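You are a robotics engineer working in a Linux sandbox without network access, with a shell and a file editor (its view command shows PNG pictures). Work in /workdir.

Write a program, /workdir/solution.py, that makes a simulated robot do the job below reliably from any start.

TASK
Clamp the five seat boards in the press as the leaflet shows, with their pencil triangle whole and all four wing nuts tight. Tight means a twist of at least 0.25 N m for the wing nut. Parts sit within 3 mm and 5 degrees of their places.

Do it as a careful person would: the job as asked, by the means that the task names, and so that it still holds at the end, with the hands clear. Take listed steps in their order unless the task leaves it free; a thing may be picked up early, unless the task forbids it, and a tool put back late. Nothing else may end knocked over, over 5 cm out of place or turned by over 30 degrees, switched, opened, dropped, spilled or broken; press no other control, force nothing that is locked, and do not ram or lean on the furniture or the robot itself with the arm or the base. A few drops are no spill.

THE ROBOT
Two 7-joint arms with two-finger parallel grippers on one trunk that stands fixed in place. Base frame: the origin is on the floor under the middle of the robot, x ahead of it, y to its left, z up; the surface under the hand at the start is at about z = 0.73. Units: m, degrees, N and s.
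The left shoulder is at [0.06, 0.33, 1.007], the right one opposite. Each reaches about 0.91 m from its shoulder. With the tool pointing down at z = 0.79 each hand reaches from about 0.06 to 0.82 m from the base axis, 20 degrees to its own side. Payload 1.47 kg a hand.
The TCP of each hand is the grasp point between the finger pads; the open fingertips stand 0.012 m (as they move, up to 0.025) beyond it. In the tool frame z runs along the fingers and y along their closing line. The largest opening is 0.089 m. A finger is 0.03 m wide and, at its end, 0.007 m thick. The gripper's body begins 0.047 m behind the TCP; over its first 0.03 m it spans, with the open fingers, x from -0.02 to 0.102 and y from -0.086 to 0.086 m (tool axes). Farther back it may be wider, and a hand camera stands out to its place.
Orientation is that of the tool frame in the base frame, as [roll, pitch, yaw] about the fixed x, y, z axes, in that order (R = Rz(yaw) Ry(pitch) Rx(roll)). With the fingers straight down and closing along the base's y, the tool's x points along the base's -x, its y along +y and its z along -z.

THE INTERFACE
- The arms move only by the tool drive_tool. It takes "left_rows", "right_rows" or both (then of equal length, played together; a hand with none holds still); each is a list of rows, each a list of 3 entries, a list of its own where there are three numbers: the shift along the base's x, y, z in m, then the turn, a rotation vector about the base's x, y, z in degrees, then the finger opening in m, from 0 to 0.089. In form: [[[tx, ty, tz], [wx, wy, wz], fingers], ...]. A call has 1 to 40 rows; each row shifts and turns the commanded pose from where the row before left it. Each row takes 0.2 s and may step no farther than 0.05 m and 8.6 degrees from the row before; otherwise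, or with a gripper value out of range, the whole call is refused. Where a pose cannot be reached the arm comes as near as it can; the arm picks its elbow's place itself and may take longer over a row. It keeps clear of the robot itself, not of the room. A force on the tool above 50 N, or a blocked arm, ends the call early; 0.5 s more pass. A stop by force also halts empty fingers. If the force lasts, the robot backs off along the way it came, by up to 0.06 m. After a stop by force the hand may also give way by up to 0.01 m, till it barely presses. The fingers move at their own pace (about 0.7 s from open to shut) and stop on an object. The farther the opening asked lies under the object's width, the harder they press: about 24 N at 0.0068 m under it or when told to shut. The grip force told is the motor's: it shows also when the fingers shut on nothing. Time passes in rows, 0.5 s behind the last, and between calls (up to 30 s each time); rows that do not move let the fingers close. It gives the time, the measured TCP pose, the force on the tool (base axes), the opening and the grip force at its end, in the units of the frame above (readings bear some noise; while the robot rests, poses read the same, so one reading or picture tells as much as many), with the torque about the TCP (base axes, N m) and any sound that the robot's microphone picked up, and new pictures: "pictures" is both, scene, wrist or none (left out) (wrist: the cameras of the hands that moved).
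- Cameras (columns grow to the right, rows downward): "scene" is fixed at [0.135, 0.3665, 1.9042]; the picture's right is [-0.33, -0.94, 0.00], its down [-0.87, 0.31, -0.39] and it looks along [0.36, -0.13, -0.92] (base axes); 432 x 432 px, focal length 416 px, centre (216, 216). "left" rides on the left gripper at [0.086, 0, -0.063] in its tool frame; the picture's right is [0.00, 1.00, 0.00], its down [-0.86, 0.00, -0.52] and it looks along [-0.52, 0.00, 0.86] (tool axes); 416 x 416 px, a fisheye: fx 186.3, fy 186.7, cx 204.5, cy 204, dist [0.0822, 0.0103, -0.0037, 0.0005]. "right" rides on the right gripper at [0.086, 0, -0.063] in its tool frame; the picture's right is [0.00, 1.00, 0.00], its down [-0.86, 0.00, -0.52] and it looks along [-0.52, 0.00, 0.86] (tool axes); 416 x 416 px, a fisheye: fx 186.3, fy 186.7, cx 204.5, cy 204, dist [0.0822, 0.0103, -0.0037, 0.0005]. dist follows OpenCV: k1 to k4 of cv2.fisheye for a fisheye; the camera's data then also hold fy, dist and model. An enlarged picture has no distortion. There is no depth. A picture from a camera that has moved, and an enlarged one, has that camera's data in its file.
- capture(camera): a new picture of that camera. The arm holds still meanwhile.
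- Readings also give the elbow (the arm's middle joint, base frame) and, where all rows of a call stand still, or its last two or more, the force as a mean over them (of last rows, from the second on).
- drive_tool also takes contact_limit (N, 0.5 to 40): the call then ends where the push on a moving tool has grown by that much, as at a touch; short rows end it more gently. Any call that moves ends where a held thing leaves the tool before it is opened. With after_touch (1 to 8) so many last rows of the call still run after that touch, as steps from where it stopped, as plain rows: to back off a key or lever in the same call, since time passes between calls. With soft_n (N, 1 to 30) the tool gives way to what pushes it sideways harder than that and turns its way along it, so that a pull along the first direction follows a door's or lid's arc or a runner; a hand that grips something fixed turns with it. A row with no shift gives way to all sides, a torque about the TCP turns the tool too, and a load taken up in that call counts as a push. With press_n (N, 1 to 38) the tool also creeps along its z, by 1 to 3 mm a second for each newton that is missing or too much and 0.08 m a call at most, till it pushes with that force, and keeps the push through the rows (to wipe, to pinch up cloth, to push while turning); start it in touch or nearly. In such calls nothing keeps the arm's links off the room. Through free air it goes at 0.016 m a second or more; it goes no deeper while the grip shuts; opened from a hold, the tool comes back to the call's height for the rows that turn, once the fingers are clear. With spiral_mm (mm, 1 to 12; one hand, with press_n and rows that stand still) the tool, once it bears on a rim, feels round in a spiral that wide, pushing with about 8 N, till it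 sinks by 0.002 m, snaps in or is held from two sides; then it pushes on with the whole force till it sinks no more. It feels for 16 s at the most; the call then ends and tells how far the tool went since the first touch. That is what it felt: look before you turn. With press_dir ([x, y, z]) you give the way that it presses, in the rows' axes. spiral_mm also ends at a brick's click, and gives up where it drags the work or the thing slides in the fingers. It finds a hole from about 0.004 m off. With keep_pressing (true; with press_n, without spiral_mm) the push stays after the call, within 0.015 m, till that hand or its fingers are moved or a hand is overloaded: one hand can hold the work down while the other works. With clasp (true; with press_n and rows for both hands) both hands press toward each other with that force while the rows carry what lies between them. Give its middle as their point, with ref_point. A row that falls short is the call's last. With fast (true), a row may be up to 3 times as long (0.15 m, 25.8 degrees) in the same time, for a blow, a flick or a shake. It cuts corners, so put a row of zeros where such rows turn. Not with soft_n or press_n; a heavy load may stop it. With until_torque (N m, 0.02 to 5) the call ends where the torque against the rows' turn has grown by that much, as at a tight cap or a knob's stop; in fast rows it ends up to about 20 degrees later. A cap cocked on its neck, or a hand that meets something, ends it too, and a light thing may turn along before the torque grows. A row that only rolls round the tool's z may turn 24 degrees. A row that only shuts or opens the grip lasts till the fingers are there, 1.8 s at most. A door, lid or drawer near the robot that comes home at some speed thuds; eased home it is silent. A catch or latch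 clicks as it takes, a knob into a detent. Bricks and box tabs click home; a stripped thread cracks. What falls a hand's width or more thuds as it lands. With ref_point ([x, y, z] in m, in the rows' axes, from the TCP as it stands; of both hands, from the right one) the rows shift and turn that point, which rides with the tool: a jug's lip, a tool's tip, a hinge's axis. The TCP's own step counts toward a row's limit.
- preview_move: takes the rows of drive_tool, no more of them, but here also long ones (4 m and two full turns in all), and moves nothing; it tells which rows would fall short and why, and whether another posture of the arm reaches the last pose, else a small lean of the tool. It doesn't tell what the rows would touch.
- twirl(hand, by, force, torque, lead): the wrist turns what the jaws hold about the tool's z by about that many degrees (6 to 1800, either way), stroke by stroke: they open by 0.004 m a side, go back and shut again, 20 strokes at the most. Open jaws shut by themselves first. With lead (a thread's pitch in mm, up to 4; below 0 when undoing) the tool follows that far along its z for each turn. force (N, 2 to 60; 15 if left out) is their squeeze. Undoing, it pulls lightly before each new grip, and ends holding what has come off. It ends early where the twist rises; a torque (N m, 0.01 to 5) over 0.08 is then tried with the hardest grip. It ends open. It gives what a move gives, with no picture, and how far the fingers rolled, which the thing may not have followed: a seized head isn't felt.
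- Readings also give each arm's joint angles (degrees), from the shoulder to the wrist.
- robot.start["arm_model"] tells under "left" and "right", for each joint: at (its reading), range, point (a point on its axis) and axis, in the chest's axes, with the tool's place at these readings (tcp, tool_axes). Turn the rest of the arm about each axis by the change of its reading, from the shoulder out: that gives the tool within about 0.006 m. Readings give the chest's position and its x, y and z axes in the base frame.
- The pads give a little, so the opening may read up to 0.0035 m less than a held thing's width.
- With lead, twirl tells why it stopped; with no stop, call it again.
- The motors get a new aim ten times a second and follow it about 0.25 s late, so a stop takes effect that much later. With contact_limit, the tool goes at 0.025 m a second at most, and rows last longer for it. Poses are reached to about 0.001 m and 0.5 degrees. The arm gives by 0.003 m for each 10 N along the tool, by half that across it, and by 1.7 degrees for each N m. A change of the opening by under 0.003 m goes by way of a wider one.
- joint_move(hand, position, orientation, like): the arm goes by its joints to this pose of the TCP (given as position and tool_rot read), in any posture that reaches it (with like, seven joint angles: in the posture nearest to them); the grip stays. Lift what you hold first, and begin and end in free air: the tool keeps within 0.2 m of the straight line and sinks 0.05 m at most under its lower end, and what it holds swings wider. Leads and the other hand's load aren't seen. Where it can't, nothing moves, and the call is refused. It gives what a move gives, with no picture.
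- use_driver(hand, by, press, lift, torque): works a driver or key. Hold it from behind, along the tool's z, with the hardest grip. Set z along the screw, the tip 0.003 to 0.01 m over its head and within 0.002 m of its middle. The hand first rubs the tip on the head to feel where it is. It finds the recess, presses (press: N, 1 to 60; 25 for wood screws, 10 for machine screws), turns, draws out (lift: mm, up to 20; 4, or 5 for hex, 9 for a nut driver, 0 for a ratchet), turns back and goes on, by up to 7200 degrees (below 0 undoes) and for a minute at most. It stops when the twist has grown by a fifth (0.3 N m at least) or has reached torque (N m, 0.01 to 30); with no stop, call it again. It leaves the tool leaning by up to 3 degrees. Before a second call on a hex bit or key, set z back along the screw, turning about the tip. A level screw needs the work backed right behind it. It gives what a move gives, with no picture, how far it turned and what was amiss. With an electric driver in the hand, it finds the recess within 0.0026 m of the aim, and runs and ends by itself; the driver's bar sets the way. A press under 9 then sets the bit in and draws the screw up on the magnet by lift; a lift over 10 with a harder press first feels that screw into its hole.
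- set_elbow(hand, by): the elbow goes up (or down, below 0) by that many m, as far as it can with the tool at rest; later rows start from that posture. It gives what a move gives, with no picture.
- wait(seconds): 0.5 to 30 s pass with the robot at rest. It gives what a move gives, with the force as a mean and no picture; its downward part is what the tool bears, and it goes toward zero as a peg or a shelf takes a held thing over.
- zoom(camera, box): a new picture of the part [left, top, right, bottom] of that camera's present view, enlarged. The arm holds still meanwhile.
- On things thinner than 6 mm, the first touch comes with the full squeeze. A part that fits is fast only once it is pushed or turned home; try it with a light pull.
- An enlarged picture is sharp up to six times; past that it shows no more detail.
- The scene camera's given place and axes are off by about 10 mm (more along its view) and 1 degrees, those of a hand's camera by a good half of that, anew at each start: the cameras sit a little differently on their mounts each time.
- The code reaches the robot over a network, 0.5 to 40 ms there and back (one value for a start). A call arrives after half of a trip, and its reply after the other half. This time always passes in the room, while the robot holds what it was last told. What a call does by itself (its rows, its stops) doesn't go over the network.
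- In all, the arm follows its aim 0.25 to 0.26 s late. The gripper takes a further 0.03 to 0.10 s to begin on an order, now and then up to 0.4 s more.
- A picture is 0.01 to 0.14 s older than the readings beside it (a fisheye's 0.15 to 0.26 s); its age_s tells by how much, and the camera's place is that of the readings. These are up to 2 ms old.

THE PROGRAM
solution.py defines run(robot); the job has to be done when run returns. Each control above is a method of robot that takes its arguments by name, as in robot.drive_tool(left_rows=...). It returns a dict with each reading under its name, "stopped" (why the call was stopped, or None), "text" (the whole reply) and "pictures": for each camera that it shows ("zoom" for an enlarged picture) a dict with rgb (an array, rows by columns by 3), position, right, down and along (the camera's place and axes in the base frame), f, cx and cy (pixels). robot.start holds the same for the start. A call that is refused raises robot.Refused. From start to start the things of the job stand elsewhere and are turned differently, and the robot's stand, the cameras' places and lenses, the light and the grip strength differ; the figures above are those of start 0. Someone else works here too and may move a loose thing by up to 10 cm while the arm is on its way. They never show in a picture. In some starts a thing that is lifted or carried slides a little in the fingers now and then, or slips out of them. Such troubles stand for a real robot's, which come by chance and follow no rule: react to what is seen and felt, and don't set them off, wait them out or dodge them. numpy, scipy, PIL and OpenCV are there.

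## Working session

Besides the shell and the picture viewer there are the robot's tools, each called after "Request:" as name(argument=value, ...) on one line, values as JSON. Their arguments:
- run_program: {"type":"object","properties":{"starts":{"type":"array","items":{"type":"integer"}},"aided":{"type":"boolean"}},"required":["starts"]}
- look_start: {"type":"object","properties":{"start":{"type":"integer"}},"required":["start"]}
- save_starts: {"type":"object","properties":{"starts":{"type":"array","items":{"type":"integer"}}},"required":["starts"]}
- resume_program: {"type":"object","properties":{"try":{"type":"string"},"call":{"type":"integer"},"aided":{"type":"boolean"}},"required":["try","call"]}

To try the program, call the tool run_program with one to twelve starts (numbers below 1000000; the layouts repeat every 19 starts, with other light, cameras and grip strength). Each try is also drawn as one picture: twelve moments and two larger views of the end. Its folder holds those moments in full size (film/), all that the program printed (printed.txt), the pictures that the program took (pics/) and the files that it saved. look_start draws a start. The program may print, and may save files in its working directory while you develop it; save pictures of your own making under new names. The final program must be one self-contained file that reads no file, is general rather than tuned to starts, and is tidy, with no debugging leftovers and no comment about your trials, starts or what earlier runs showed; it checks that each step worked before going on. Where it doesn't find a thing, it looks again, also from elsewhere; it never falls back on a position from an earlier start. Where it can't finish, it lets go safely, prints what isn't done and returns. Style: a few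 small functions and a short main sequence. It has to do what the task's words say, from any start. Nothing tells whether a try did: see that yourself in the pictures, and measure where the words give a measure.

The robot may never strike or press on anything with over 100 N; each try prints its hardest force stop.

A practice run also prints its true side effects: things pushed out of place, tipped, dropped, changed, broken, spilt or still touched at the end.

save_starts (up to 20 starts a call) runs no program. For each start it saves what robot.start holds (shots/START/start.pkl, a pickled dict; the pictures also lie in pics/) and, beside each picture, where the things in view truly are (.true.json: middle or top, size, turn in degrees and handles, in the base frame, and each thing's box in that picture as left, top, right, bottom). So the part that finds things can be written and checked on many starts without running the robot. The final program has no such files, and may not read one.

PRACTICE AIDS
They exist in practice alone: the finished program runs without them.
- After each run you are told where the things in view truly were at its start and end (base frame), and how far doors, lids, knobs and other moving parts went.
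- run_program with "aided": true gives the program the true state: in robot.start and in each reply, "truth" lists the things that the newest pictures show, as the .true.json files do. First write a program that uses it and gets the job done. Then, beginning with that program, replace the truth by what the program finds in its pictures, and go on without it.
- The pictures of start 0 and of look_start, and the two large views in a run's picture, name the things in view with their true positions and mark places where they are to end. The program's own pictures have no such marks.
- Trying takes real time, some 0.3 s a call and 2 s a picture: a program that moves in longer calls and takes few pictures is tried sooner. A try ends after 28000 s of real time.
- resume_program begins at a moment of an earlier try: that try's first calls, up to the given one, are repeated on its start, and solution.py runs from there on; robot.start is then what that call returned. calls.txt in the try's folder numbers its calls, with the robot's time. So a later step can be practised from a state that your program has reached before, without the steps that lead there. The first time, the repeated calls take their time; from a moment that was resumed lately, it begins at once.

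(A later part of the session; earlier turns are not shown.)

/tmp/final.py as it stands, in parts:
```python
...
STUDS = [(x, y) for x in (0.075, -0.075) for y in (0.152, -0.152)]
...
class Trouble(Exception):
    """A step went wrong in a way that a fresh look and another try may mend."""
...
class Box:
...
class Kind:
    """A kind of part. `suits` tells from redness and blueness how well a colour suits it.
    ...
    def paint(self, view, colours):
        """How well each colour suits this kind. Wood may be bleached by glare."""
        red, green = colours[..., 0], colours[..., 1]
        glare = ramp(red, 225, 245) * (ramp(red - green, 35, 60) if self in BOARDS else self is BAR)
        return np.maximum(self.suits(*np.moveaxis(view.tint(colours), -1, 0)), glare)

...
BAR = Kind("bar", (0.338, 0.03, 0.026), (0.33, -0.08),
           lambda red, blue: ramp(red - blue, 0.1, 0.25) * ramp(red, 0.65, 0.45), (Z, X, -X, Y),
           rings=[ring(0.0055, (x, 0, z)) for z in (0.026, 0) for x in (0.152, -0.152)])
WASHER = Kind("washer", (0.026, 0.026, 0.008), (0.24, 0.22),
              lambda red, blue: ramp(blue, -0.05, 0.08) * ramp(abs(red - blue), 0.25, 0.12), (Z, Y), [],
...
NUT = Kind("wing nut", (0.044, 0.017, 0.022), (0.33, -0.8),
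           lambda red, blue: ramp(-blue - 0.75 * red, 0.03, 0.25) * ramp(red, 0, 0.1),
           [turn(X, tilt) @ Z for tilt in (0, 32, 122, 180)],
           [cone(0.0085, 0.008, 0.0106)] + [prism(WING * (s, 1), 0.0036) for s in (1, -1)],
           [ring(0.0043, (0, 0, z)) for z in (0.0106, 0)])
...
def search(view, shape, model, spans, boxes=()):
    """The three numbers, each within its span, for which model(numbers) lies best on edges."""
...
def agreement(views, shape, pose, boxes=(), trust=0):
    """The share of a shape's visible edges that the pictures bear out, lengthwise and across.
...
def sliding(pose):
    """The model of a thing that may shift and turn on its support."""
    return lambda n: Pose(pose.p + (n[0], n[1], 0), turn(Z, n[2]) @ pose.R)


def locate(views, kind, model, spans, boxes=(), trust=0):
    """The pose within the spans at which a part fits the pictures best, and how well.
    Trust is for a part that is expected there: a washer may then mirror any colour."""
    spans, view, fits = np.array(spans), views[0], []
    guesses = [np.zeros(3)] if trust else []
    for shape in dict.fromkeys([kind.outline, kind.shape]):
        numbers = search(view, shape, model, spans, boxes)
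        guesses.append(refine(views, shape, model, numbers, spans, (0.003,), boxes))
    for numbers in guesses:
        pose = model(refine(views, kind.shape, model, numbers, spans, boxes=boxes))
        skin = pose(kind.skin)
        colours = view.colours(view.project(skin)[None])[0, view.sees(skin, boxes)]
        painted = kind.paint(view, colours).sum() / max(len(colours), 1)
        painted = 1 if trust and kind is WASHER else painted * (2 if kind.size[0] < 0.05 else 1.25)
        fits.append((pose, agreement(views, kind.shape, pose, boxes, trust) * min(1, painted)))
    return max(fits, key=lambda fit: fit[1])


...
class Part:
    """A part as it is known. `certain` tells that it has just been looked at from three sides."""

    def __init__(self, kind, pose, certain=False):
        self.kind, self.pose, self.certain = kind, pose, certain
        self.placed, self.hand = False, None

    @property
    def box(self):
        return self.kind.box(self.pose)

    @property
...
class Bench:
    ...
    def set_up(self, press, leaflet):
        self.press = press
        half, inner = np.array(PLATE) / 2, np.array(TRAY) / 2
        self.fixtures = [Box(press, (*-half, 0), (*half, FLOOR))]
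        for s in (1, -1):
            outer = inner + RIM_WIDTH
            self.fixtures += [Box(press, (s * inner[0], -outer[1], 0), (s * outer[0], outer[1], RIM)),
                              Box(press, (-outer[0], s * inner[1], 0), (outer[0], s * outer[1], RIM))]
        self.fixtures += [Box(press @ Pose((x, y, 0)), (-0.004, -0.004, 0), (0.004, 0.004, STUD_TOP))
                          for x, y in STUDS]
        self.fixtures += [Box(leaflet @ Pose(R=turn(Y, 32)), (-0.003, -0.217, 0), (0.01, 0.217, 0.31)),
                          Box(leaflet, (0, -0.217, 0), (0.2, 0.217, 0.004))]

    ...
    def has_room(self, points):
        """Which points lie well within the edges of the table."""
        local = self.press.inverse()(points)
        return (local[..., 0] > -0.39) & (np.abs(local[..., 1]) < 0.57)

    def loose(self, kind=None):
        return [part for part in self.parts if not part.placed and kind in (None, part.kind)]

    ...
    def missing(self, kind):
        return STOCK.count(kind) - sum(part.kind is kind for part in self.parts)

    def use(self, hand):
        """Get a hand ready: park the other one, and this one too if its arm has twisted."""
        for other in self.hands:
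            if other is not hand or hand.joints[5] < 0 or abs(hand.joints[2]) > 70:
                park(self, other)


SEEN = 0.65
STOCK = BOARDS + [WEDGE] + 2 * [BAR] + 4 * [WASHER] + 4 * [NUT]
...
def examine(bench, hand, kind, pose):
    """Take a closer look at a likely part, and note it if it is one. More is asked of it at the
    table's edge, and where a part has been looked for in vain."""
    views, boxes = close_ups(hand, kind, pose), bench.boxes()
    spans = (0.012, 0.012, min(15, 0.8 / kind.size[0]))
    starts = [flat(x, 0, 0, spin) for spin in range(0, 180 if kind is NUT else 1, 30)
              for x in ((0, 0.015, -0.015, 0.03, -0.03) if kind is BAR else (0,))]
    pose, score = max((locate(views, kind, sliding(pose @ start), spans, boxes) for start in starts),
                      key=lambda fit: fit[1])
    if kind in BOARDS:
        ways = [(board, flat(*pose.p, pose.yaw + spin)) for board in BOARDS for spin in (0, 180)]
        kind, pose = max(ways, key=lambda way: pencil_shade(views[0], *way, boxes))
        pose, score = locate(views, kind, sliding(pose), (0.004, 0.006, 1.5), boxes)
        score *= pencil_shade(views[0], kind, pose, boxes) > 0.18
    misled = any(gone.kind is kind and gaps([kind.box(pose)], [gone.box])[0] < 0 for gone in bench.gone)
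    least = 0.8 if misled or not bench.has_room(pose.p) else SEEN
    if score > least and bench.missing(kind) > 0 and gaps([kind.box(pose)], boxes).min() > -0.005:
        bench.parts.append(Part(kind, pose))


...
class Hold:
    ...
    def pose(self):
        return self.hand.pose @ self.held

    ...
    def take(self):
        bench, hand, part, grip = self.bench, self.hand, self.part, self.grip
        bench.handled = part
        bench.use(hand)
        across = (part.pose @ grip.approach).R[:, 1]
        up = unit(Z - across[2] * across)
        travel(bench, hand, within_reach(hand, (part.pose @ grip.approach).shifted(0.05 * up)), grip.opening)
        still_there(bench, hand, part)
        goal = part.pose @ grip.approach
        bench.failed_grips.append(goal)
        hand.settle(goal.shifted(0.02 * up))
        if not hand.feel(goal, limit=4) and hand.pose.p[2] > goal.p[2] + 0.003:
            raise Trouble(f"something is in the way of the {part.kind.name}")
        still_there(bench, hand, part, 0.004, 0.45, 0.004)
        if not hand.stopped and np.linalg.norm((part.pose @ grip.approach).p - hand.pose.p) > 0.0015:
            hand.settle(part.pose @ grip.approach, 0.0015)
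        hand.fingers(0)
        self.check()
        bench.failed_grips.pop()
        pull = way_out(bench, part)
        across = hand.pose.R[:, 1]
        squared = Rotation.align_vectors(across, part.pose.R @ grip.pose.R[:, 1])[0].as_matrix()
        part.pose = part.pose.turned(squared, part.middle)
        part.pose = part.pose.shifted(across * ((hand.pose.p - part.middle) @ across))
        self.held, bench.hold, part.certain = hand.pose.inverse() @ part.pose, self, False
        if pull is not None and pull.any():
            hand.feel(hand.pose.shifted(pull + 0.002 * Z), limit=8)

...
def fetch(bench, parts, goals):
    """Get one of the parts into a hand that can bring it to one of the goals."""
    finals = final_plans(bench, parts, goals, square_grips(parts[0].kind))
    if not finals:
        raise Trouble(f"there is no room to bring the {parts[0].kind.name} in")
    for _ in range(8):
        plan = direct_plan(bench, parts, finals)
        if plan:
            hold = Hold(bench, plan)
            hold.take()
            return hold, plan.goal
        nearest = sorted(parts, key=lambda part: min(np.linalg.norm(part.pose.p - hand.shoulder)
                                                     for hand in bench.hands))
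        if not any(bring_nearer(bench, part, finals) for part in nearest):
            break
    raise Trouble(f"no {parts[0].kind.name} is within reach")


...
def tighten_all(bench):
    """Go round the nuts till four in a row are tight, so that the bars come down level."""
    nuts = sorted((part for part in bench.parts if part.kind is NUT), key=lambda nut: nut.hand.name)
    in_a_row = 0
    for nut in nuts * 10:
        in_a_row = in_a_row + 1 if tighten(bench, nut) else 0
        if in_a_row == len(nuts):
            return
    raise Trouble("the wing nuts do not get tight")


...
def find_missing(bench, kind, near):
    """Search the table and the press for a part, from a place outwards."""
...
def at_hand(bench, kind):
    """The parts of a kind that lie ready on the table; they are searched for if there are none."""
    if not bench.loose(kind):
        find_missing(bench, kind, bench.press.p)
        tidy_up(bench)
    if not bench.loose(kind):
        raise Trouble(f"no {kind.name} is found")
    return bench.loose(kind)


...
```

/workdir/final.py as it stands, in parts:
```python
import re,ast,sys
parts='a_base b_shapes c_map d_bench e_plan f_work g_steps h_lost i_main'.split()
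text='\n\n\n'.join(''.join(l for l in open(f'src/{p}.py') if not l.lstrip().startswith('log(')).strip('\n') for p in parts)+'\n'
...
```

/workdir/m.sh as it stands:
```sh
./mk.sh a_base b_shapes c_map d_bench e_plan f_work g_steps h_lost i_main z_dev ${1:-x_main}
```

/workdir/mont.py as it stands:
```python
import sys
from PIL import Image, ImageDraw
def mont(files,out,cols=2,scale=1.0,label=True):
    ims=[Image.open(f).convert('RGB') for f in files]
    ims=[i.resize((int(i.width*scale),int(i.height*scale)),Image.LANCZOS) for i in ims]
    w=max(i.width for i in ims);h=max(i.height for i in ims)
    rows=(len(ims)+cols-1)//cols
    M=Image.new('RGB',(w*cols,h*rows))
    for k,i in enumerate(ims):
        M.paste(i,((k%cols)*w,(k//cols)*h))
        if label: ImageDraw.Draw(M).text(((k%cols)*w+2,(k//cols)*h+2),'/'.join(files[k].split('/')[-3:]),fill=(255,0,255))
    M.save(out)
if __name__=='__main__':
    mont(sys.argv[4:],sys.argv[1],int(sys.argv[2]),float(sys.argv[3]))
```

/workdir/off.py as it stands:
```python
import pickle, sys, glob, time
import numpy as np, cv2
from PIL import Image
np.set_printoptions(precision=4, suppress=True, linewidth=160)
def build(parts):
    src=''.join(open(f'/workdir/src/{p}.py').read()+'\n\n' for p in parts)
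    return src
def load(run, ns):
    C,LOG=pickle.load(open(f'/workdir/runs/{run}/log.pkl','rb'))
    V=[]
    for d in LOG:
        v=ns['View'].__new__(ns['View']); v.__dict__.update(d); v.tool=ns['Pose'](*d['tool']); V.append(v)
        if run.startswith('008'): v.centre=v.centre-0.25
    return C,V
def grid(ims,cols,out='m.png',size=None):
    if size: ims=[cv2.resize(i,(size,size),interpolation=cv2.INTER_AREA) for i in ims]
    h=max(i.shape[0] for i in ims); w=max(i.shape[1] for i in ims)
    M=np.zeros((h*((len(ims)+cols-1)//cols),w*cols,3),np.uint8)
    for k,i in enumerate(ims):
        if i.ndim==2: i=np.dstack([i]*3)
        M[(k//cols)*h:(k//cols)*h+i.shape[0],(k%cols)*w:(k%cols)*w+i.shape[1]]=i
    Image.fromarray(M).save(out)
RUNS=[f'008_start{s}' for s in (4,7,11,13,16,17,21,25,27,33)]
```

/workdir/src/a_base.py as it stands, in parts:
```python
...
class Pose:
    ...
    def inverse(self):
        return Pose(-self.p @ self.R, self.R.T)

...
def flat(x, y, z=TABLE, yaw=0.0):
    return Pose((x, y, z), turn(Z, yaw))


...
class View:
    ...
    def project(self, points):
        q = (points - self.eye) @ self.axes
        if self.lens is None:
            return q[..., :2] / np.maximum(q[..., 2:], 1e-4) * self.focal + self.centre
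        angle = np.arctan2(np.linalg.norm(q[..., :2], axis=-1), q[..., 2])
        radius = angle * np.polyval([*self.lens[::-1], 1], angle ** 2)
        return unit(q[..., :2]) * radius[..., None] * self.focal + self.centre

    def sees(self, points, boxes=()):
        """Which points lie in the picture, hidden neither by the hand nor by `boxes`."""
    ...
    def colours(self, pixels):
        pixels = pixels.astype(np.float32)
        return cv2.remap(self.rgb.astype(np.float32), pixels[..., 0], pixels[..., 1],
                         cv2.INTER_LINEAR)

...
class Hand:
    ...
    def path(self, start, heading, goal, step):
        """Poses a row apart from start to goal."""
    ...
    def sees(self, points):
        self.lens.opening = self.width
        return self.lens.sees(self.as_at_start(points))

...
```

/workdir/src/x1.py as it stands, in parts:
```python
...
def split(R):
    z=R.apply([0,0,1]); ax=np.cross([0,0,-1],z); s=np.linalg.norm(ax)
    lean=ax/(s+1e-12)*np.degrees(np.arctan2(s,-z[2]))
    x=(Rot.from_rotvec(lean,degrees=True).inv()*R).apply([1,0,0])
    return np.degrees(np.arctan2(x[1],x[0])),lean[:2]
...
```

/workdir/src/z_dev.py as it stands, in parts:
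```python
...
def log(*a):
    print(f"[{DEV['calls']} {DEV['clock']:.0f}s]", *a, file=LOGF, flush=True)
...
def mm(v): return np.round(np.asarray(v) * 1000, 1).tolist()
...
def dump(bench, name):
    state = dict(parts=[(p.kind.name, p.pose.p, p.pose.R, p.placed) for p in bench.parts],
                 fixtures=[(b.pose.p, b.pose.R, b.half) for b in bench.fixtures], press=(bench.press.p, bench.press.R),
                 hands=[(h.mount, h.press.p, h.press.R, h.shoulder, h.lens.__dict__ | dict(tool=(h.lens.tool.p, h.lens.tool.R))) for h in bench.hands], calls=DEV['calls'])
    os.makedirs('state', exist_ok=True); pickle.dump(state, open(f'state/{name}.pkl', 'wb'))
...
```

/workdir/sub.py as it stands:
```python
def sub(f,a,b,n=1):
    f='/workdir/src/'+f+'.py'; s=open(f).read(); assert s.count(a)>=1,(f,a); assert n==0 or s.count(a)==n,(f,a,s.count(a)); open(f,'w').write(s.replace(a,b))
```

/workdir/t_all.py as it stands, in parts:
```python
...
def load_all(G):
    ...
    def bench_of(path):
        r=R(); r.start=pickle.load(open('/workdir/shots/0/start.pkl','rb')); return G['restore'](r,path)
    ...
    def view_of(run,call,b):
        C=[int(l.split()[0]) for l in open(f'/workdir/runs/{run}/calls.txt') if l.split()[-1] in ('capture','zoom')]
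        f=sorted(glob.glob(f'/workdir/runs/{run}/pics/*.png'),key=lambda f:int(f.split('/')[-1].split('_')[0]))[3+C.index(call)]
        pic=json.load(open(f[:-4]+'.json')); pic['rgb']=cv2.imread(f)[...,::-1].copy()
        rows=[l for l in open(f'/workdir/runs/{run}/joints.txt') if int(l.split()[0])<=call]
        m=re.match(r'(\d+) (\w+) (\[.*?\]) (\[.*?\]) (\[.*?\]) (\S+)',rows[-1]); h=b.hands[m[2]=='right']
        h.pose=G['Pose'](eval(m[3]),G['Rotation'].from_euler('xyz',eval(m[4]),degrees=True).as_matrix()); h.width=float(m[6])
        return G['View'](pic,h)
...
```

```bash
cd /workdir; grep -E "washer|survey" runs/031_start2003/log.txt | head -24 | cut -c1-120; F=runs/031_start2003/fits; python mont.py m.png 4 0.7 $(ls $F/00*_ex_washer* | head -8)
```

```text
[58 77s] survey left (0.76, 0.52) 0 4
[65 82s] survey left (0.45, 0.42) 0 5
[75 90s] examine washer 1.00 [423.5, -281.3, 730.0] yaw -14.6 tilt 0.0
[76 90s] examine washer 1.00 [506.0, -243.7, 730.0] yaw -14.6 tilt 0.0
[76 90s] survey right (0.45, -0.28) 0 10
[84 96s] examine washer 1.00 [905.6, -164.3, 730.0] yaw -14.5 tilt 0.0
[84 96s] survey right (0.78, -0.28) 0 14
[89 102s] examine washer 1.00 [412.1, -57.6, 730.0] yaw 13.5 tilt 0.0
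[90 102s] examine washer 0.51 [88.1, 294.6, 730.0] yaw -1.1 tilt 0.0
[90 102s] survey right (0.4, 0.03) 0 15
[97 111s] examine washer 0.00 [868.9, 753.8, 730.0] yaw -0.0 tilt 0.0
[97 111s] survey left (0.8, 0.48000000000000004) 80 15
[101 114s] survey left (0.49, 0.38) 80 15
[106 122s] sighted True washer 1.00 [423.9, -281.6, 730.0] yaw -14.6 tilt 0.0
[107 122s] sighted True washer 1.00 [506.2, -244.0, 730.0] yaw -14.6 tilt 0.0
[107 122s] survey right (0.49, -0.32) 80 15
[116 125s] sighted True washer 1.00 [906.6, -163.6, 730.0] yaw -14.5 tilt 0.0
[117 125s] examine washer 0.00 [946.0, -52.3, 730.0] yaw -0.4 tilt 0.0
[118 125s] examine washer 0.00 [971.9, -53.4, 730.0] yaw 5.6 tilt 0.0
[119 125s] examine washer 0.77 [1061.6, -53.0, 730.0] yaw -4.4 tilt 0.0
[119 125s] survey right (0.8200000000000001, -0.32) 80 16
[334 451s] sighted True washer 1.00 [505.6, -244.1, 730.0] yaw -14.6 tilt 0.0
[336 451s] survey right [ 0.5772 -0.0742  0.743 ] 0 16
[383 544s] STEP 8 washer
```

View /workdir/m.png

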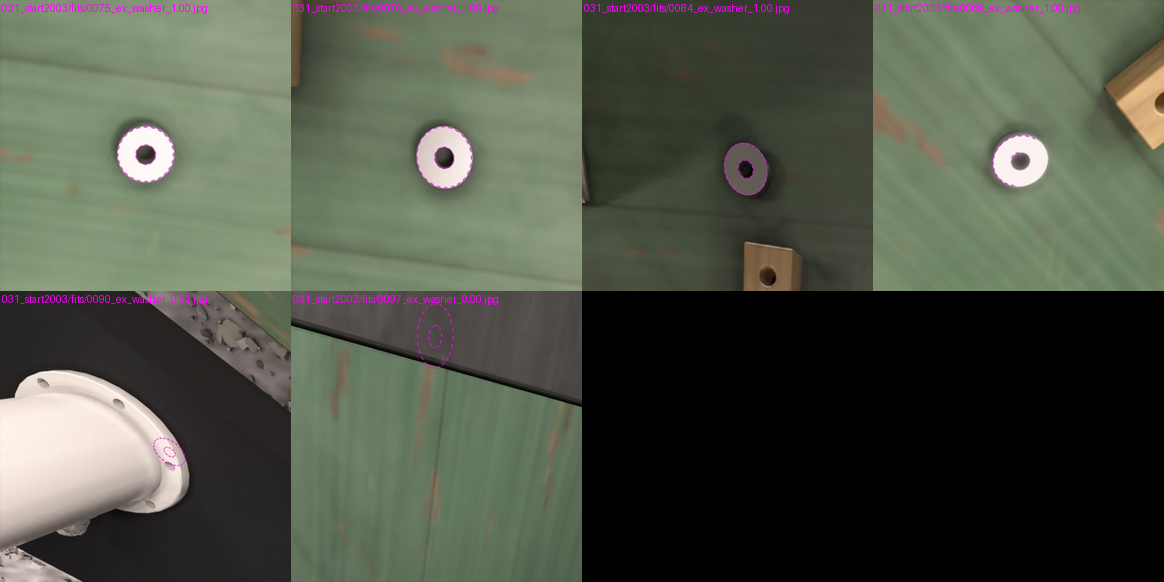

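```bash
cd /workdir; grep -E " bar" runs/031_start2003/log.txt | head -16 | cut -c1-150; F=runs/031_start2003/fits; python mont.py m.png 2 0.6 $(ls $F/00*_ex_bar* | head -4) $F/0119_ex_washer* $F/0118_ex_washer*
```

```text
[70 90s] examine bar 0.73 [577.2, -74.2, 730.0] yaw 178.9 tilt 0.0
[72 90s] examine bar 0.43 [560.6, -162.4, 730.0] yaw 176.4 tilt 0.0
[80 96s] examine bar 1.00 [695.4, -170.9, 730.0] yaw 176.4 tilt 0.0
[113 125s] sighted True bar 0.96 [695.2, -170.5, 730.0] yaw 176.3 tilt 0.0
[312 404s] STEP 6 bar
[312 404s] TAKE bar left pitch 32 at [2.6, -0.0, 43.2] open 0.048 skew 0 from [577.2, -74.2, 730.0] yaw 178.9 tilt 0.0 [769.8, 146.7, 772.0] yaw 89.9 
[318 416s] sighted False bar 0.40 [575.8, -73.8, 730.0] yaw 179.1 tilt 0.0
[318 416s] TROUBLE the bar is not where it was @ assemble lay put_in fetch take still_there
[330 438s] HUNT bar [577.2, -74.2, 750.0] 0.77 0.97 [630.5, -75.0, 756.9] yaw 179.1 tilt 1.2 None
[333 451s] sighted True bar 1.00 [630.5, -75.2, 730.0] yaw 179.2 tilt 0.0
[335 451s] sighted True bar 1.00 [695.4, -171.7, 730.0] yaw 176.4 tilt 0.0
[336 451s] STEP 6 bar
[336 451s] TAKE bar left pitch 32 at [2.6, -0.0, 43.2] open 0.048 skew 0 from [695.4, -171.7, 730.0] yaw 176.4 tilt 0.0 [769.8, 146.7, 772.0] yaw 89.9
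[341 462s] sighted True bar 1.00 [696.3, -171.0, 730.0] yaw 176.3 tilt 0.0
[345 465s] sighted True bar 1.00 [695.6, -170.7, 730.0] yaw 176.3 tilt 0.0
[351 490s]    in hand 1.0 [-0.0, -1.5, -3.1] [ 0.    0.25 -0.  ] moved 0.9 bar 1.00 [769.0, 146.0, 839.2] yaw 89.5 tilt 0.3
```

View /workdir/m.png

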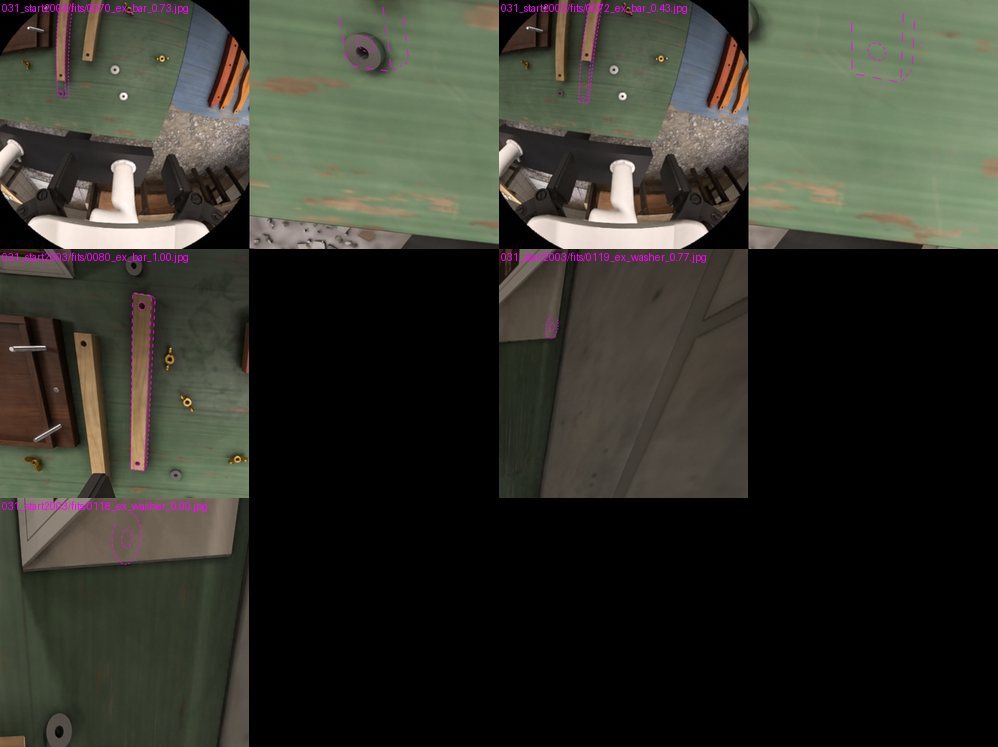

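```bash
cd /workdir; cat > t_barfit.py <<'E'
from t_all import *
load_all(globals())
import re,os,json
def truth(start):
    out=[]
    for cam in ('scene','left','right'):
        for t in json.load(open(f'shots/{start%19}/pics/000_{cam}.true.json'))['things']:
            if t['name']=='clamping bar' and not any(np.allclose(t['centre'],o) for o in out): out.append(t['centre'])
    return np.array(out)
ENDS=np.array([[(s*x,y,0.026) for x in (0.125,0.14,0.162) for y in (-0.008,0.008)] for s in (1,-1)])
rows=[]
for run in sorted(r for r in os.listdir('runs') if r[:3] in ('024','027','028','029','031')):
    if not os.path.exists(f'runs/{run}/state/step0.pkl'): continue
    b=bench_of(f'runs/{run}/state/step0.pkl'); T=truth(int(run.split('start')[1]))
    C=[int(l.split()[0]) for l in open(f'runs/{run}/calls.txt') if l.split()[-1] in ('capture','zoom')]
    kindof={int(l.split()[0]):l.split()[-1] for l in open(f'runs/{run}/calls.txt')}
    for l in open(f'runs/{run}/log.txt'):
        m=re.match(r'\[(\d+) \d+s\] (examine|sighted \w+|   in hand.*\d) bar (\S+) (\[.*?\]) yaw (\S+) tilt 0.0',l)
        if m:
            c=int(m[1]); pose=flat(*np.array(eval(m[4]))/1000,float(m[5]))
            first=next((c-k for k in (0,1,2) if kindof.get(c-k)=='capture' and all(kindof.get(j)=='zoom' for j in range(c-k+1,c+1))),c)
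            try: vs=[view_of(run,j,b) for j in range(first,c+1)]
            except Exception: continue
            d=pose.inverse()(T)[:,:2]; d=d[np.linalg.norm(d,axis=1).argmin()]
            ends=[]
            for e in ENDS:
                p=np.concatenate([BAR.paint(v,v.colours(v.project(pose(e))[None])[0,v.sees(pose(e))]) for v in vs])
                ends.append(round(float(p.mean()),2) if len(p)>2 else None)
            rows.append((run,c,m[2][:9],float(m[3]),mm(d),round(pose.p[2],3),ends))
pickle.dump(rows,open('barfit.pkl','wb'))
good=[r for r in rows if abs(r[4][0])<6 and abs(r[4][1])<5 or r[5]>0.76]
print(len(rows),len(good))
print('GOOD but weak'); [print(r) for r in good if r[3]<0.85 and r[2]=='examine' or min([e for e in r[6] if e is not None],default=1)<0.5]
print('OFF'); [print(r) for r in rows if r not in good and r[3]>0.55 and abs(r[4][1])<5 and abs(r[4][0])<200]
E
python t_barfit.py
```

```text
371 243
GOOD but weak
('024_start200', 83, 'examine', 1.0, [0.2, -0.9], np.float64(0.73), [1.0, 0.46])
('024_start200', 438, 'sighted T', 0.99, [241.3, 88.1], np.float64(0.772), [0.41, 0.9])
('028_start217', 627, 'sighted F', 0.0, [-0.1, 2.4], np.float64(0.73), [0.0, None])
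OFF
('024_start200', 68, 'examine', 0.62, [-77.9, 0.1], np.float64(0.73), [0.33, None])
('024_start200', 70, 'examine', 0.61, [23.4, -0.1], np.float64(0.73), [None, 0.6])
('024_start202', 68, 'examine', 0.63, [82.5, -1.3], np.float64(0.73), [None, 0.0])
('024_start205', 69, 'examine', 0.6, [73.5, 1.2], np.float64(0.73), [None, 0.0])
('027_start203', 70, 'examine', 0.58, [90.1, -0.3], np.float64(0.73), [None, 0.3])
('027_start211', 66, 'examine', 0.56, [-61.7, 0.3], np.float64(0.73), [0.0, None])
('028_start208', 82, 'examine', 0.71, [80.0, -0.8], np.float64(0.73), [None, 0.0])
('028_start208', 123, 'sighted T', 0.65, [81.8, -1.4], np.float64(0.73), [1.0, 0.0])
('028_start208', 137, 'sighted T', 0.62, [73.0, -1.0], np.float64(0.73), [1.0, 0.33])
('028_start208', 160, 'sighted T', 0.73, [71.4, -1.3], np.float64(0.73), [1.0, 0.17])
('028_start208', 167, 'sighted T', 0.65, [71.1, -0.4], np.float64(0.73), [1.0, 0.05])
('028_start210', 67, 'examine', 0.66, [19.2, -0.3], np.float64(0.73), [None, 0.6])
('028_start212', 75, 'examine', 0.6, [134.9, 0.2], np.float64(0.73), [1.0, 0.73])
('028_start213', 71, 'examine', 0.6, [21.3, 1.0], np.float64(0.73), [None, 0.5])
('028_start213', 73, 'examine', 0.65, [73.1, 0.7], np.float64(0.73), [None, 0.0])
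('028_start215', 83, 'examine', 0.85, [43.3, 1.0], np.float64(0.73), [None, 0.57])
('028_start215', 396, 'sighted T', 0.77, [51.0, -0.5], np.float64(0.73), [None, 0.03])
('028_start215', 400, 'sighted T', 0.75, [48.2, -0.4], np.float64(0.73), [None, 0.0])
('028_start216', 76, 'examine', 0.66, [93.9, 1.2], np.float64(0.73), [None, 0.31])
('028_start216', 78, 'examine', 0.63, [-15.1, -0.9], np.float64(0.73), [0.6, None])
('028_start216', 121, 'sighted T', 0.62, [95.3, 1.2], np.float64(0.73), [1.0, 0.32])
('028_start216', 133, 'sighted T', 0.75, [88.7, 1.2], np.float64(0.73), [1.0, 0.3])
('028_start216', 162, 'sighted T', 0.69, [86.4, 1.3], np.float64(0.73), [1.0, 0.17])
('028_start217', 71, 'examine', 0.65, [-52.4, -0.3], np.float64(0.73), [0.0, None])
('028_start217', 73, 'examine', 0.61, [-65.6, 0.2], np.float64(0.73), [0.0, None])
('029_start1006', 69, 'examine', 0.73, [67.0, -1.5], np.float64(0.73), [None, 0.17])
('029_start1007', 73, 'examine', 0.65, [156.7, -0.7], np.float64(0.73), [1.0, 0.66])
('029_start219', 67, 'examine', 0.59, [78.7, -0.8], np.float64(0.73), [None, 0.4])
('029_start219', 69, 'examine', 0.63, [22.7, -0.7], np.float64(0.73), [None, 0.6])
('031_start2000', 69, 'examine', 0.63, [73.9, -0.1], np.float64(0.73), [None, 0.0])
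('031_start2003', 70, 'examine', 0.73, [-52.8, -0.2], np.float64(0.73), [0.0, None])
```

```bash
cd /workdir; python - <<'E'
import pickle,numpy as np
rows=pickle.load(open('barfit.pkl','rb'))
g=[r for r in rows if r[2]=='examine' and abs(r[4][0])<6 and abs(r[4][1])<5]
print(len(g), 'one end only:',[(r[0][4:],r[1],r[3],r[4],r[6]) for r in g if None in r[6]])
print(sorted(r[3] for r in g))
allg=[r for r in rows if abs(r[4][0])<6 and abs(r[4][1])<5 or r[5]>0.76]
print(sorted(min(e for e in r[6] if e is not None) for r in allg if any(e is not None for e in r[6]))[:20])
E
cat t_ex.py | head -30
```

```text
51 one end only: [('start205', 82, 1.0, [0.5, 0.9], [None, 1.0]), ('start203', 72, 1.0, [1.4, -0.0], [None, 1.0]), ('start204', 68, 1.0, [0.1, -0.5], [None, 1.0]), ('start207', 65, 0.94, [-1.1, 0.8], [None, 1.0]), ('start207', 66, 0.94, [0.3, 1.7], [None, 0.78]), ('start209', 67, 0.99, [-0.6, 0.9], [None, 1.0]), ('start210', 66, 1.0, [-0.4, -0.7], [None, 1.0]), ('start216', 87, 1.0, [0.6, -0.7], [None, 1.0]), ('start217', 83, 1.0, [-0.4, -0.3], [1.0, None]), ('start218', 67, 1.0, [0.7, -0.1], [1.0, None]), ('start1007', 96, 1.0, [0.8, -0.9], [1.0, None]), ('start2001', 80, 1.0, [1.8, 0.7], [1.0, None]), ('start2001', 81, 1.0, [-1.1, -1.4], [None, 1.0])]
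[0.88, 0.88, 0.9, 0.93, 0.94, 0.94, 0.96, 0.96, 0.97, 0.97, 0.97, 0.98, 0.98, 0.98, 0.98, 0.98, 0.99, 0.99, 1.0, 1.0, 1.0, 1.0, 1.0, 1.0, 1.0, 1.0, 1.0, 1.0, 1.0, 1.0, 1.0, 1.0, 1.0, 1.0, 1.0, 1.0, 1.0, 1.0, 1.0, 1.0, 1.0, 1.0, 1.0, 1.0, 1.0, 1.0, 1.0, 1.0, 1.0, 1.0, 1.0]
[0.0, 0.41, 0.46, 0.56, 0.57, 0.66, 0.74, 0.75, 0.78, 0.8, 0.8, 0.85, 0.89, 0.89, 0.89, 0.92, 0.93, 0.93, 0.93, 0.94]
import glob,re,pickle,collections,numpy as np
W=pickle.load(open('worlds.pkl','rb')); N={'wedge block':'wedge','clamping bar':'bar','thick washer':'washer','wing nut':'wing nut','seat board':'board'}
D=collections.defaultdict(list)
for f in sorted(glob.glob('runs/02[0-9]_*/log.txt')+glob.glob('runs/03*/log.txt')):
    s=int(f.split('start')[1].split('/')[0]); T=W[s%19]['things']
    for l in open(f):
        if 'STEP' in l: break
        q=re.search(r'examine (board|wedge|bar|washer|wing nut)( \d)? (\S+) \[(\S+), (\S+),',l)
        if q:
            p=np.array([float(q[4]),float(q[5])])/1000
            true=any(N.get(t['name'])==q[1] and np.linalg.norm(p-t['centre'][:2])<0.008 for t in T)
            D[q[1],true].append((float(q[3]),s,p.round(2).tolist()))
for k in sorted(D):
    v=sorted(D[k]); v=v[:9] if k[1] else v[::-1][:5]
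    print(k,len(D[k]),' '.join(f'{a}:{b}'+('' if k[1] else str(c)) for a,b,c in v))
```

```bash
cd /workdir; python t_ex.py | cut -c1-260
```

```text
('bar', False) 115 0.88:34[0.69, -0.09] 0.85:215[0.67, -0.04] 0.85:101[0.69, -0.11] 0.79:1001[0.65, -0.09] 0.79:1001[0.58, -0.15]
('bar', True) 98 0.37:1005 0.88:220 0.88:1006 0.9:201 0.91:1000 0.92:104 0.93:34 0.93:214 0.93:1005
('board', False) 18 0.89:104[0.46, 0.34] 0.88:102[0.46, 0.34] 0.62:1001[0.49, 0.36] 0.49:34[0.48, 0.45] 0.48:203[0.48, 0.36]
('board', True) 286 0.0:212 0.17:217 0.28:212 0.32:217 0.35:212 0.38:217 0.42:1005 0.47:217 0.49:217
('washer', False) 74 0.77:2003[1.06, -0.05] 0.54:202[0.11, 0.33] 0.54:202[0.1, 0.3] 0.51:2003[0.09, 0.29] 0.51:215[0.09, 0.3]
('washer', True) 233 0.0:215 0.01:215 0.43:34 0.44:34 0.45:34 0.46:1000 0.5:34 0.51:34 0.54:202
('wedge', False) 16 0.85:19[0.54, 0.06] 0.79:19[0.54, 0.06] 0.66:100[0.56, 0.31] 0.62:218[0.54, 0.14] 0.6:6[0.54, 0.06]
('wedge', True) 54 0.48:202 0.61:1000 0.8:101 0.85:212 0.85:215 0.89:218 0.9:207 0.92:211 0.94:34
('wing nut', False) 199 0.99:1000[0.73, 0.38] 0.84:1000[0.72, -0.34] 0.82:1000[0.45, -0.14] 0.82:216[0.8, 0.51] 0.77:1006[0.72, 0.46]
('wing nut', True) 249 0.23:208 0.24:205 0.24:207 0.27:217 0.3:103 0.32:216 0.36:1006 0.41:2003 0.44:34
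```

```bash
cd /workdir; python - <<'E'
from sub import sub
sub('c_map','''def locate(views, kind, model, spans, boxes=(), trust=0):''','''def painted(views, kind, points, boxes):
    """How well the colour at each visible point suits a kind of part."""
    return np.concatenate([kind.paint(view, view.colours(view.project(points)[None])[0, view.sees(points, boxes)])
                           for view in views])


def locate(views, kind, model, spans, boxes=(), trust=0):''')
sub('c_map','''        skin = pose(kind.skin)
        colours = view.colours(view.project(skin)[None])[0, view.sees(skin, boxes)]
        painted = kind.paint(view, colours).sum() / max(len(colours), 1)
        painted = 1 if trust and kind is WASHER else painted * (2 if kind.size[0] < 0.05 else 1.25)
        fits.append((pose, agreement(views, kind.shape, pose, boxes, trust) * min(1, painted)))
''','''        skin = painted([view], kind, pose(kind.skin), boxes)
        colour = skin.sum() / max(len(skin), 1) * (2 if kind.size[0] < 0.05 else 1.25)
        ends = [painted(views, kind, pose(end), boxes) for end in BAR_ENDS if kind is BAR]
        colour = min([1, colour + (trust and kind is WASHER)] + [2.2 * end.mean() for end in ends if len(end) > 2])
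        fits.append((pose, agreement(views, kind.shape, pose, boxes, trust) * colour))
''')
sub('c_map','''        colour = min([1, colour + (trust and kind is WASHER)] + [2.2 * end.mean() for end in ends if len(end) > 2])
''','''        colour = min([1, colour] + [2.2 * end.mean() for end in ends if len(end) > 2])
        colour = 1 if trust and kind is WASHER else colour
''')
sub('c_map','''    return np.concatenate([kind.paint(view, view.colours(view.project(points)[None])[0, view.sees(points, boxes)])
                           for view in views])
''','''    colours = [view.colours(view.project(points)[None])[0, view.sees(points, boxes)] for view in views]
    return np.concatenate([kind.paint(view, seen) for view, seen in zip(views, colours)])
''')
sub('b_shapes','''WASHER = Kind("washer"''','''BAR_ENDS = [[(s * x, y, 0.026) for x in (0.125, 0.14, 0.162) for y in (0.008, -0.008)] for s in (1, -1)]
WASHER = Kind("washer"''')
sub('d_bench','''    """Take a closer look at a likely part, and note it if it is one. More is asked of it at the
    table's edge, and where a part has been looked for in vain."""''','''    """Take a closer look at a likely part, and note it if it is one. More is asked of it at the
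    table's edge, where a part has been looked for in vain, and of a bar, whose sides alone fit anywhere."""''')
sub('d_bench','''    least = 0.8 if misled or not bench.has_room(pose.p) else SEEN
''','''    least = 0.86 if kind is BAR else 0.8 if misled or not bench.has_room(pose.p) else SEEN
''')
sub('d_bench','''                          Box(leaflet, (0, -0.217, 0), (0.2, 0.217, 0.004))]''','''                          Box(leaflet, (0, -0.217, 0), (0.2, 0.217, 0.004)),
                          Box(leaflet, (0.02, -0.217, 0), (0.21, 0.217, 0.02))]''')
sub('d_bench','''    """A part as it is known. `certain` tells that it has just been looked at from three sides."""
''','''    """A part as it is known. `certain` tells that it has just been looked at from three sides.
    One that is `stranded` could not be reached, and may be no part at all, so it is not counted."""
''')
sub('d_bench','''        self.placed, self.hand = False, None
''','''        self.placed, self.stranded, self.hand = False, False, None
''')
sub('d_bench','''sum(part.kind is kind for part in self.parts)''','''sum(part.kind is kind and not part.stranded for part in self.parts)''')
sub('f_work','''        bench.handled = part
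        bench.use(hand)
        across =''','''        bench.handled, part.stranded = part, False
        bench.use(hand)
        across =''')
sub('f_work','''            break
    raise Trouble(f"no {parts[0].kind.name} is within reach")''','''            bench.failed_grips.clear()
            for part in parts:
                part.stranded = True
            break
    raise Trouble(f"no {parts[0].kind.name} is within reach")''')
sub('h_lost','''    if not bench.loose(kind):
        find_missing(bench, kind, bench.press.p)''','''    if all(part.stranded for part in bench.loose(kind)):
        find_missing(bench, kind, bench.press.p)''')
sub('g_steps','''    nuts = sorted((part for part in bench.parts if part.kind is NUT), key=lambda nut: nut.hand.name)
''','''    nuts = [part for part in bench.parts if part.kind is NUT and part.placed]
    nuts.sort(key=lambda nut: nut.hand.name)
''')
sub('g_steps',"if in_a_row == len(nuts):","if in_a_row == len(STUDS):")
E
python final.py /tmp/final.py | grep -v "UNDEFINED top"; ./m.sh; grep -n "missing(" src/[a-i]_*.py
cat > t_bar2.py <<'E'
from t_all import *
load_all(globals())
rows=pickle.load(open('barfit.pkl','rb')); B={}; out=[]
for r in rows:
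    run,c=r[0],r[1]
    good=abs(r[4][0])<6 and abs(r[4][1])<5 or r[5]>0.76
    if not(good and r[3]>0.5 or r[3]>0.6 and abs(r[4][1])<5 and abs(r[4][0])<200): continue
    if good and min([e for e in r[6] if e is not None],default=1)>0.9 and c%7: continue
    import re
    l=next(l for l in open(f'runs/{run}/log.txt') if l.startswith(f'[{c} ') and ' bar ' in l and 'yaw' in l)
    m=re.search(r'bar (\S+) (\[.*?\]) yaw (\S+) tilt 0.0',l); pose=flat(*np.array(eval(m[2]))/1000,float(m[3]))
    b=B.setdefault(run,None) or bench_of(f'runs/{run}/state/step0.pkl'); B[run]=b
    kindof={int(l.split()[0]):l.split()[-1] for l in open(f'runs/{run}/calls.txt')}
    first=next((c-k for k in (0,1,2) if kindof.get(c-k)=='capture' and all(kindof.get(j)=='zoom' for j in range(c-k+1,c+1))),c)
    vs=[view_of(run,j,b) for j in range(first,c+1)]
    p,s=locate(vs,BAR,sliding(pose),(0.006,0.006,1),b.fixtures,trust=0 if r[2]=='examine' else 3)
    out.append((good,r[2][:2],r[3],round(float(s),2)))
print('good',[o[1:] for o in out if o[0]]); print('off',[o[1:] for o in out if not o[0]])
E
python t_bar2.py
```

```text
2121 lines
2289 solution.py
src/d_bench.py:74:    def missing(self, kind):
src/d_bench.py:290:    if score > least and bench.missing(kind) > 0 and gaps([kind.box(pose)], boxes).min() > -0.005:
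src/d_bench.py:314:        if any(bench.missing(kind) for kind in kinds):
src/d_bench.py:317:                if score > least and any(bench.missing(kind) for kind in kinds) and layout.on_table(pose):
src/d_bench.py:330:        if not any(bench.missing(kind) for kind in kinds):
src/h_lost.py:174:def find_missing(bench, kind, near):
src/h_lost.py:181:        if not bench.missing(kind):
src/h_lost.py:196:        find_missing(bench, part.kind, spot)
src/h_lost.py:256:        find_missing(bench, kind, bench.press.p)
good [('ex', 1.0, 1.0), ('si', 0.99, 0.99), ('si', 0.98, 0.98), ('si', 0.99, 0.89), ('ex', 0.96, 0.96), ('si', 1.0, 1.0), ('si', 1.0, 1.0), ('si', 1.0, 1.0), ('si', 1.0, 1.0), ('si', 1.0, 0.48), ('si', 1.0, 1.0), ('ex', 0.94, 0.96), ('si', 0.94, 0.92), ('ex', 0.98, 0.98), ('si', 1.0, 0.98), ('si', 1.0, 1.0), ('si', 1.0, 1.0), ('si', 0.56, 0.6), ('si', 0.58, 0.73), ('si', 1.0, 1.0), ('si', 1.0, 1.0), ('si', 1.0, 1.0), ('ex', 1.0, 1.0), ('si', 1.0, 1.0), ('si', 1.0, 1.0), ('ex', 1.0, 1.0), ('si', 1.0, 1.0), ('si', 0.97, 0.97), ('si', 1.0, 1.0), ('si', 1.0, 1.0), ('si', 1.0, 1.0), ('si', 1.0, 1.0), ('si', 1.0, 1.0), ('si', 1.0, 1.0), ('si', 0.98, 0.98), ('si', 1.0, 1.0), ('ex', 0.99, 0.99), ('si', 1.0, 1.0), ('si', 1.0, 1.0), ('si', 1.0, 1.0), ('si', 1.0, 1.0), ('si', 1.0, 1.0), ('si', 1.0, 1.0)]
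off [('ex', 0.62, 0.45), ('ex', 0.61, 0.61), ('ex', 0.63, 0.0), ('ex', 0.71, 0.16), ('si', 0.65, 0.23), ('si', 0.62, 0.5), ('si', 0.73, 0.26), ('si', 0.65, 0.23), ('ex', 0.66, 0.66), ('ex', 0.65, 0.0), ('ex', 0.85, 0.82), ('si', 0.77, 0.06), ('si', 0.75, 0.0), ('ex', 0.66, 0.48), ('ex', 0.63, 0.63), ('si', 0.62, 0.43), ('si', 0.75, 0.51), ('si', 0.69, 0.26), ('ex', 0.65, 0.02), ('ex', 0.61, 0.0), ('ex', 0.73, 0.27), ('ex', 0.65, 0.44), ('ex', 0.63, 0.63), ('ex', 0.63, 0.0), ('ex', 0.73, 0.05)]
```

```bash
cd /workdir; python - <<'E'
from sub import sub
sub('d_bench','''        return STOCK.count(kind) - sum(part.kind is kind and not part.stranded for part in self.parts)
''','''        known = sum(part.kind is kind and not part.stranded for part in self.parts)
        return max(STOCK.count(kind) - known, 0)
''')
sub('d_bench','bench.missing(kind) > 0 and','bench.missing(kind) and')
E
sed -i 's/^    out.append((good,r\[2\]/    if good and s<r[3]-0.2: print(r, show(p), agreement(vs,BAR.shape,p,b.fixtures,3), [painted(vs,BAR,p(e),b.fixtures).round(2) for e in BAR_ENDS], painted(vs[:1],BAR,p(BAR.skin),b.fixtures).mean()); grid([drawn(v,BAR.shape,p) for v in vs],3)\n&/' t_bar2.py; python t_bar2.py | head -1
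```

```text
('027_start206', 385, 'sighted T', 1.0, [232.8, -51.0], np.float64(0.772), [1.0, None]) [719.6, 60.2, 772.0] yaw -89.9 tilt 0.0 0.48104569292083466 [array([1., 1., 1., 1., 1., 1., 1., 1., 1., 1.]), array([], dtype=float64)] 1.0
```

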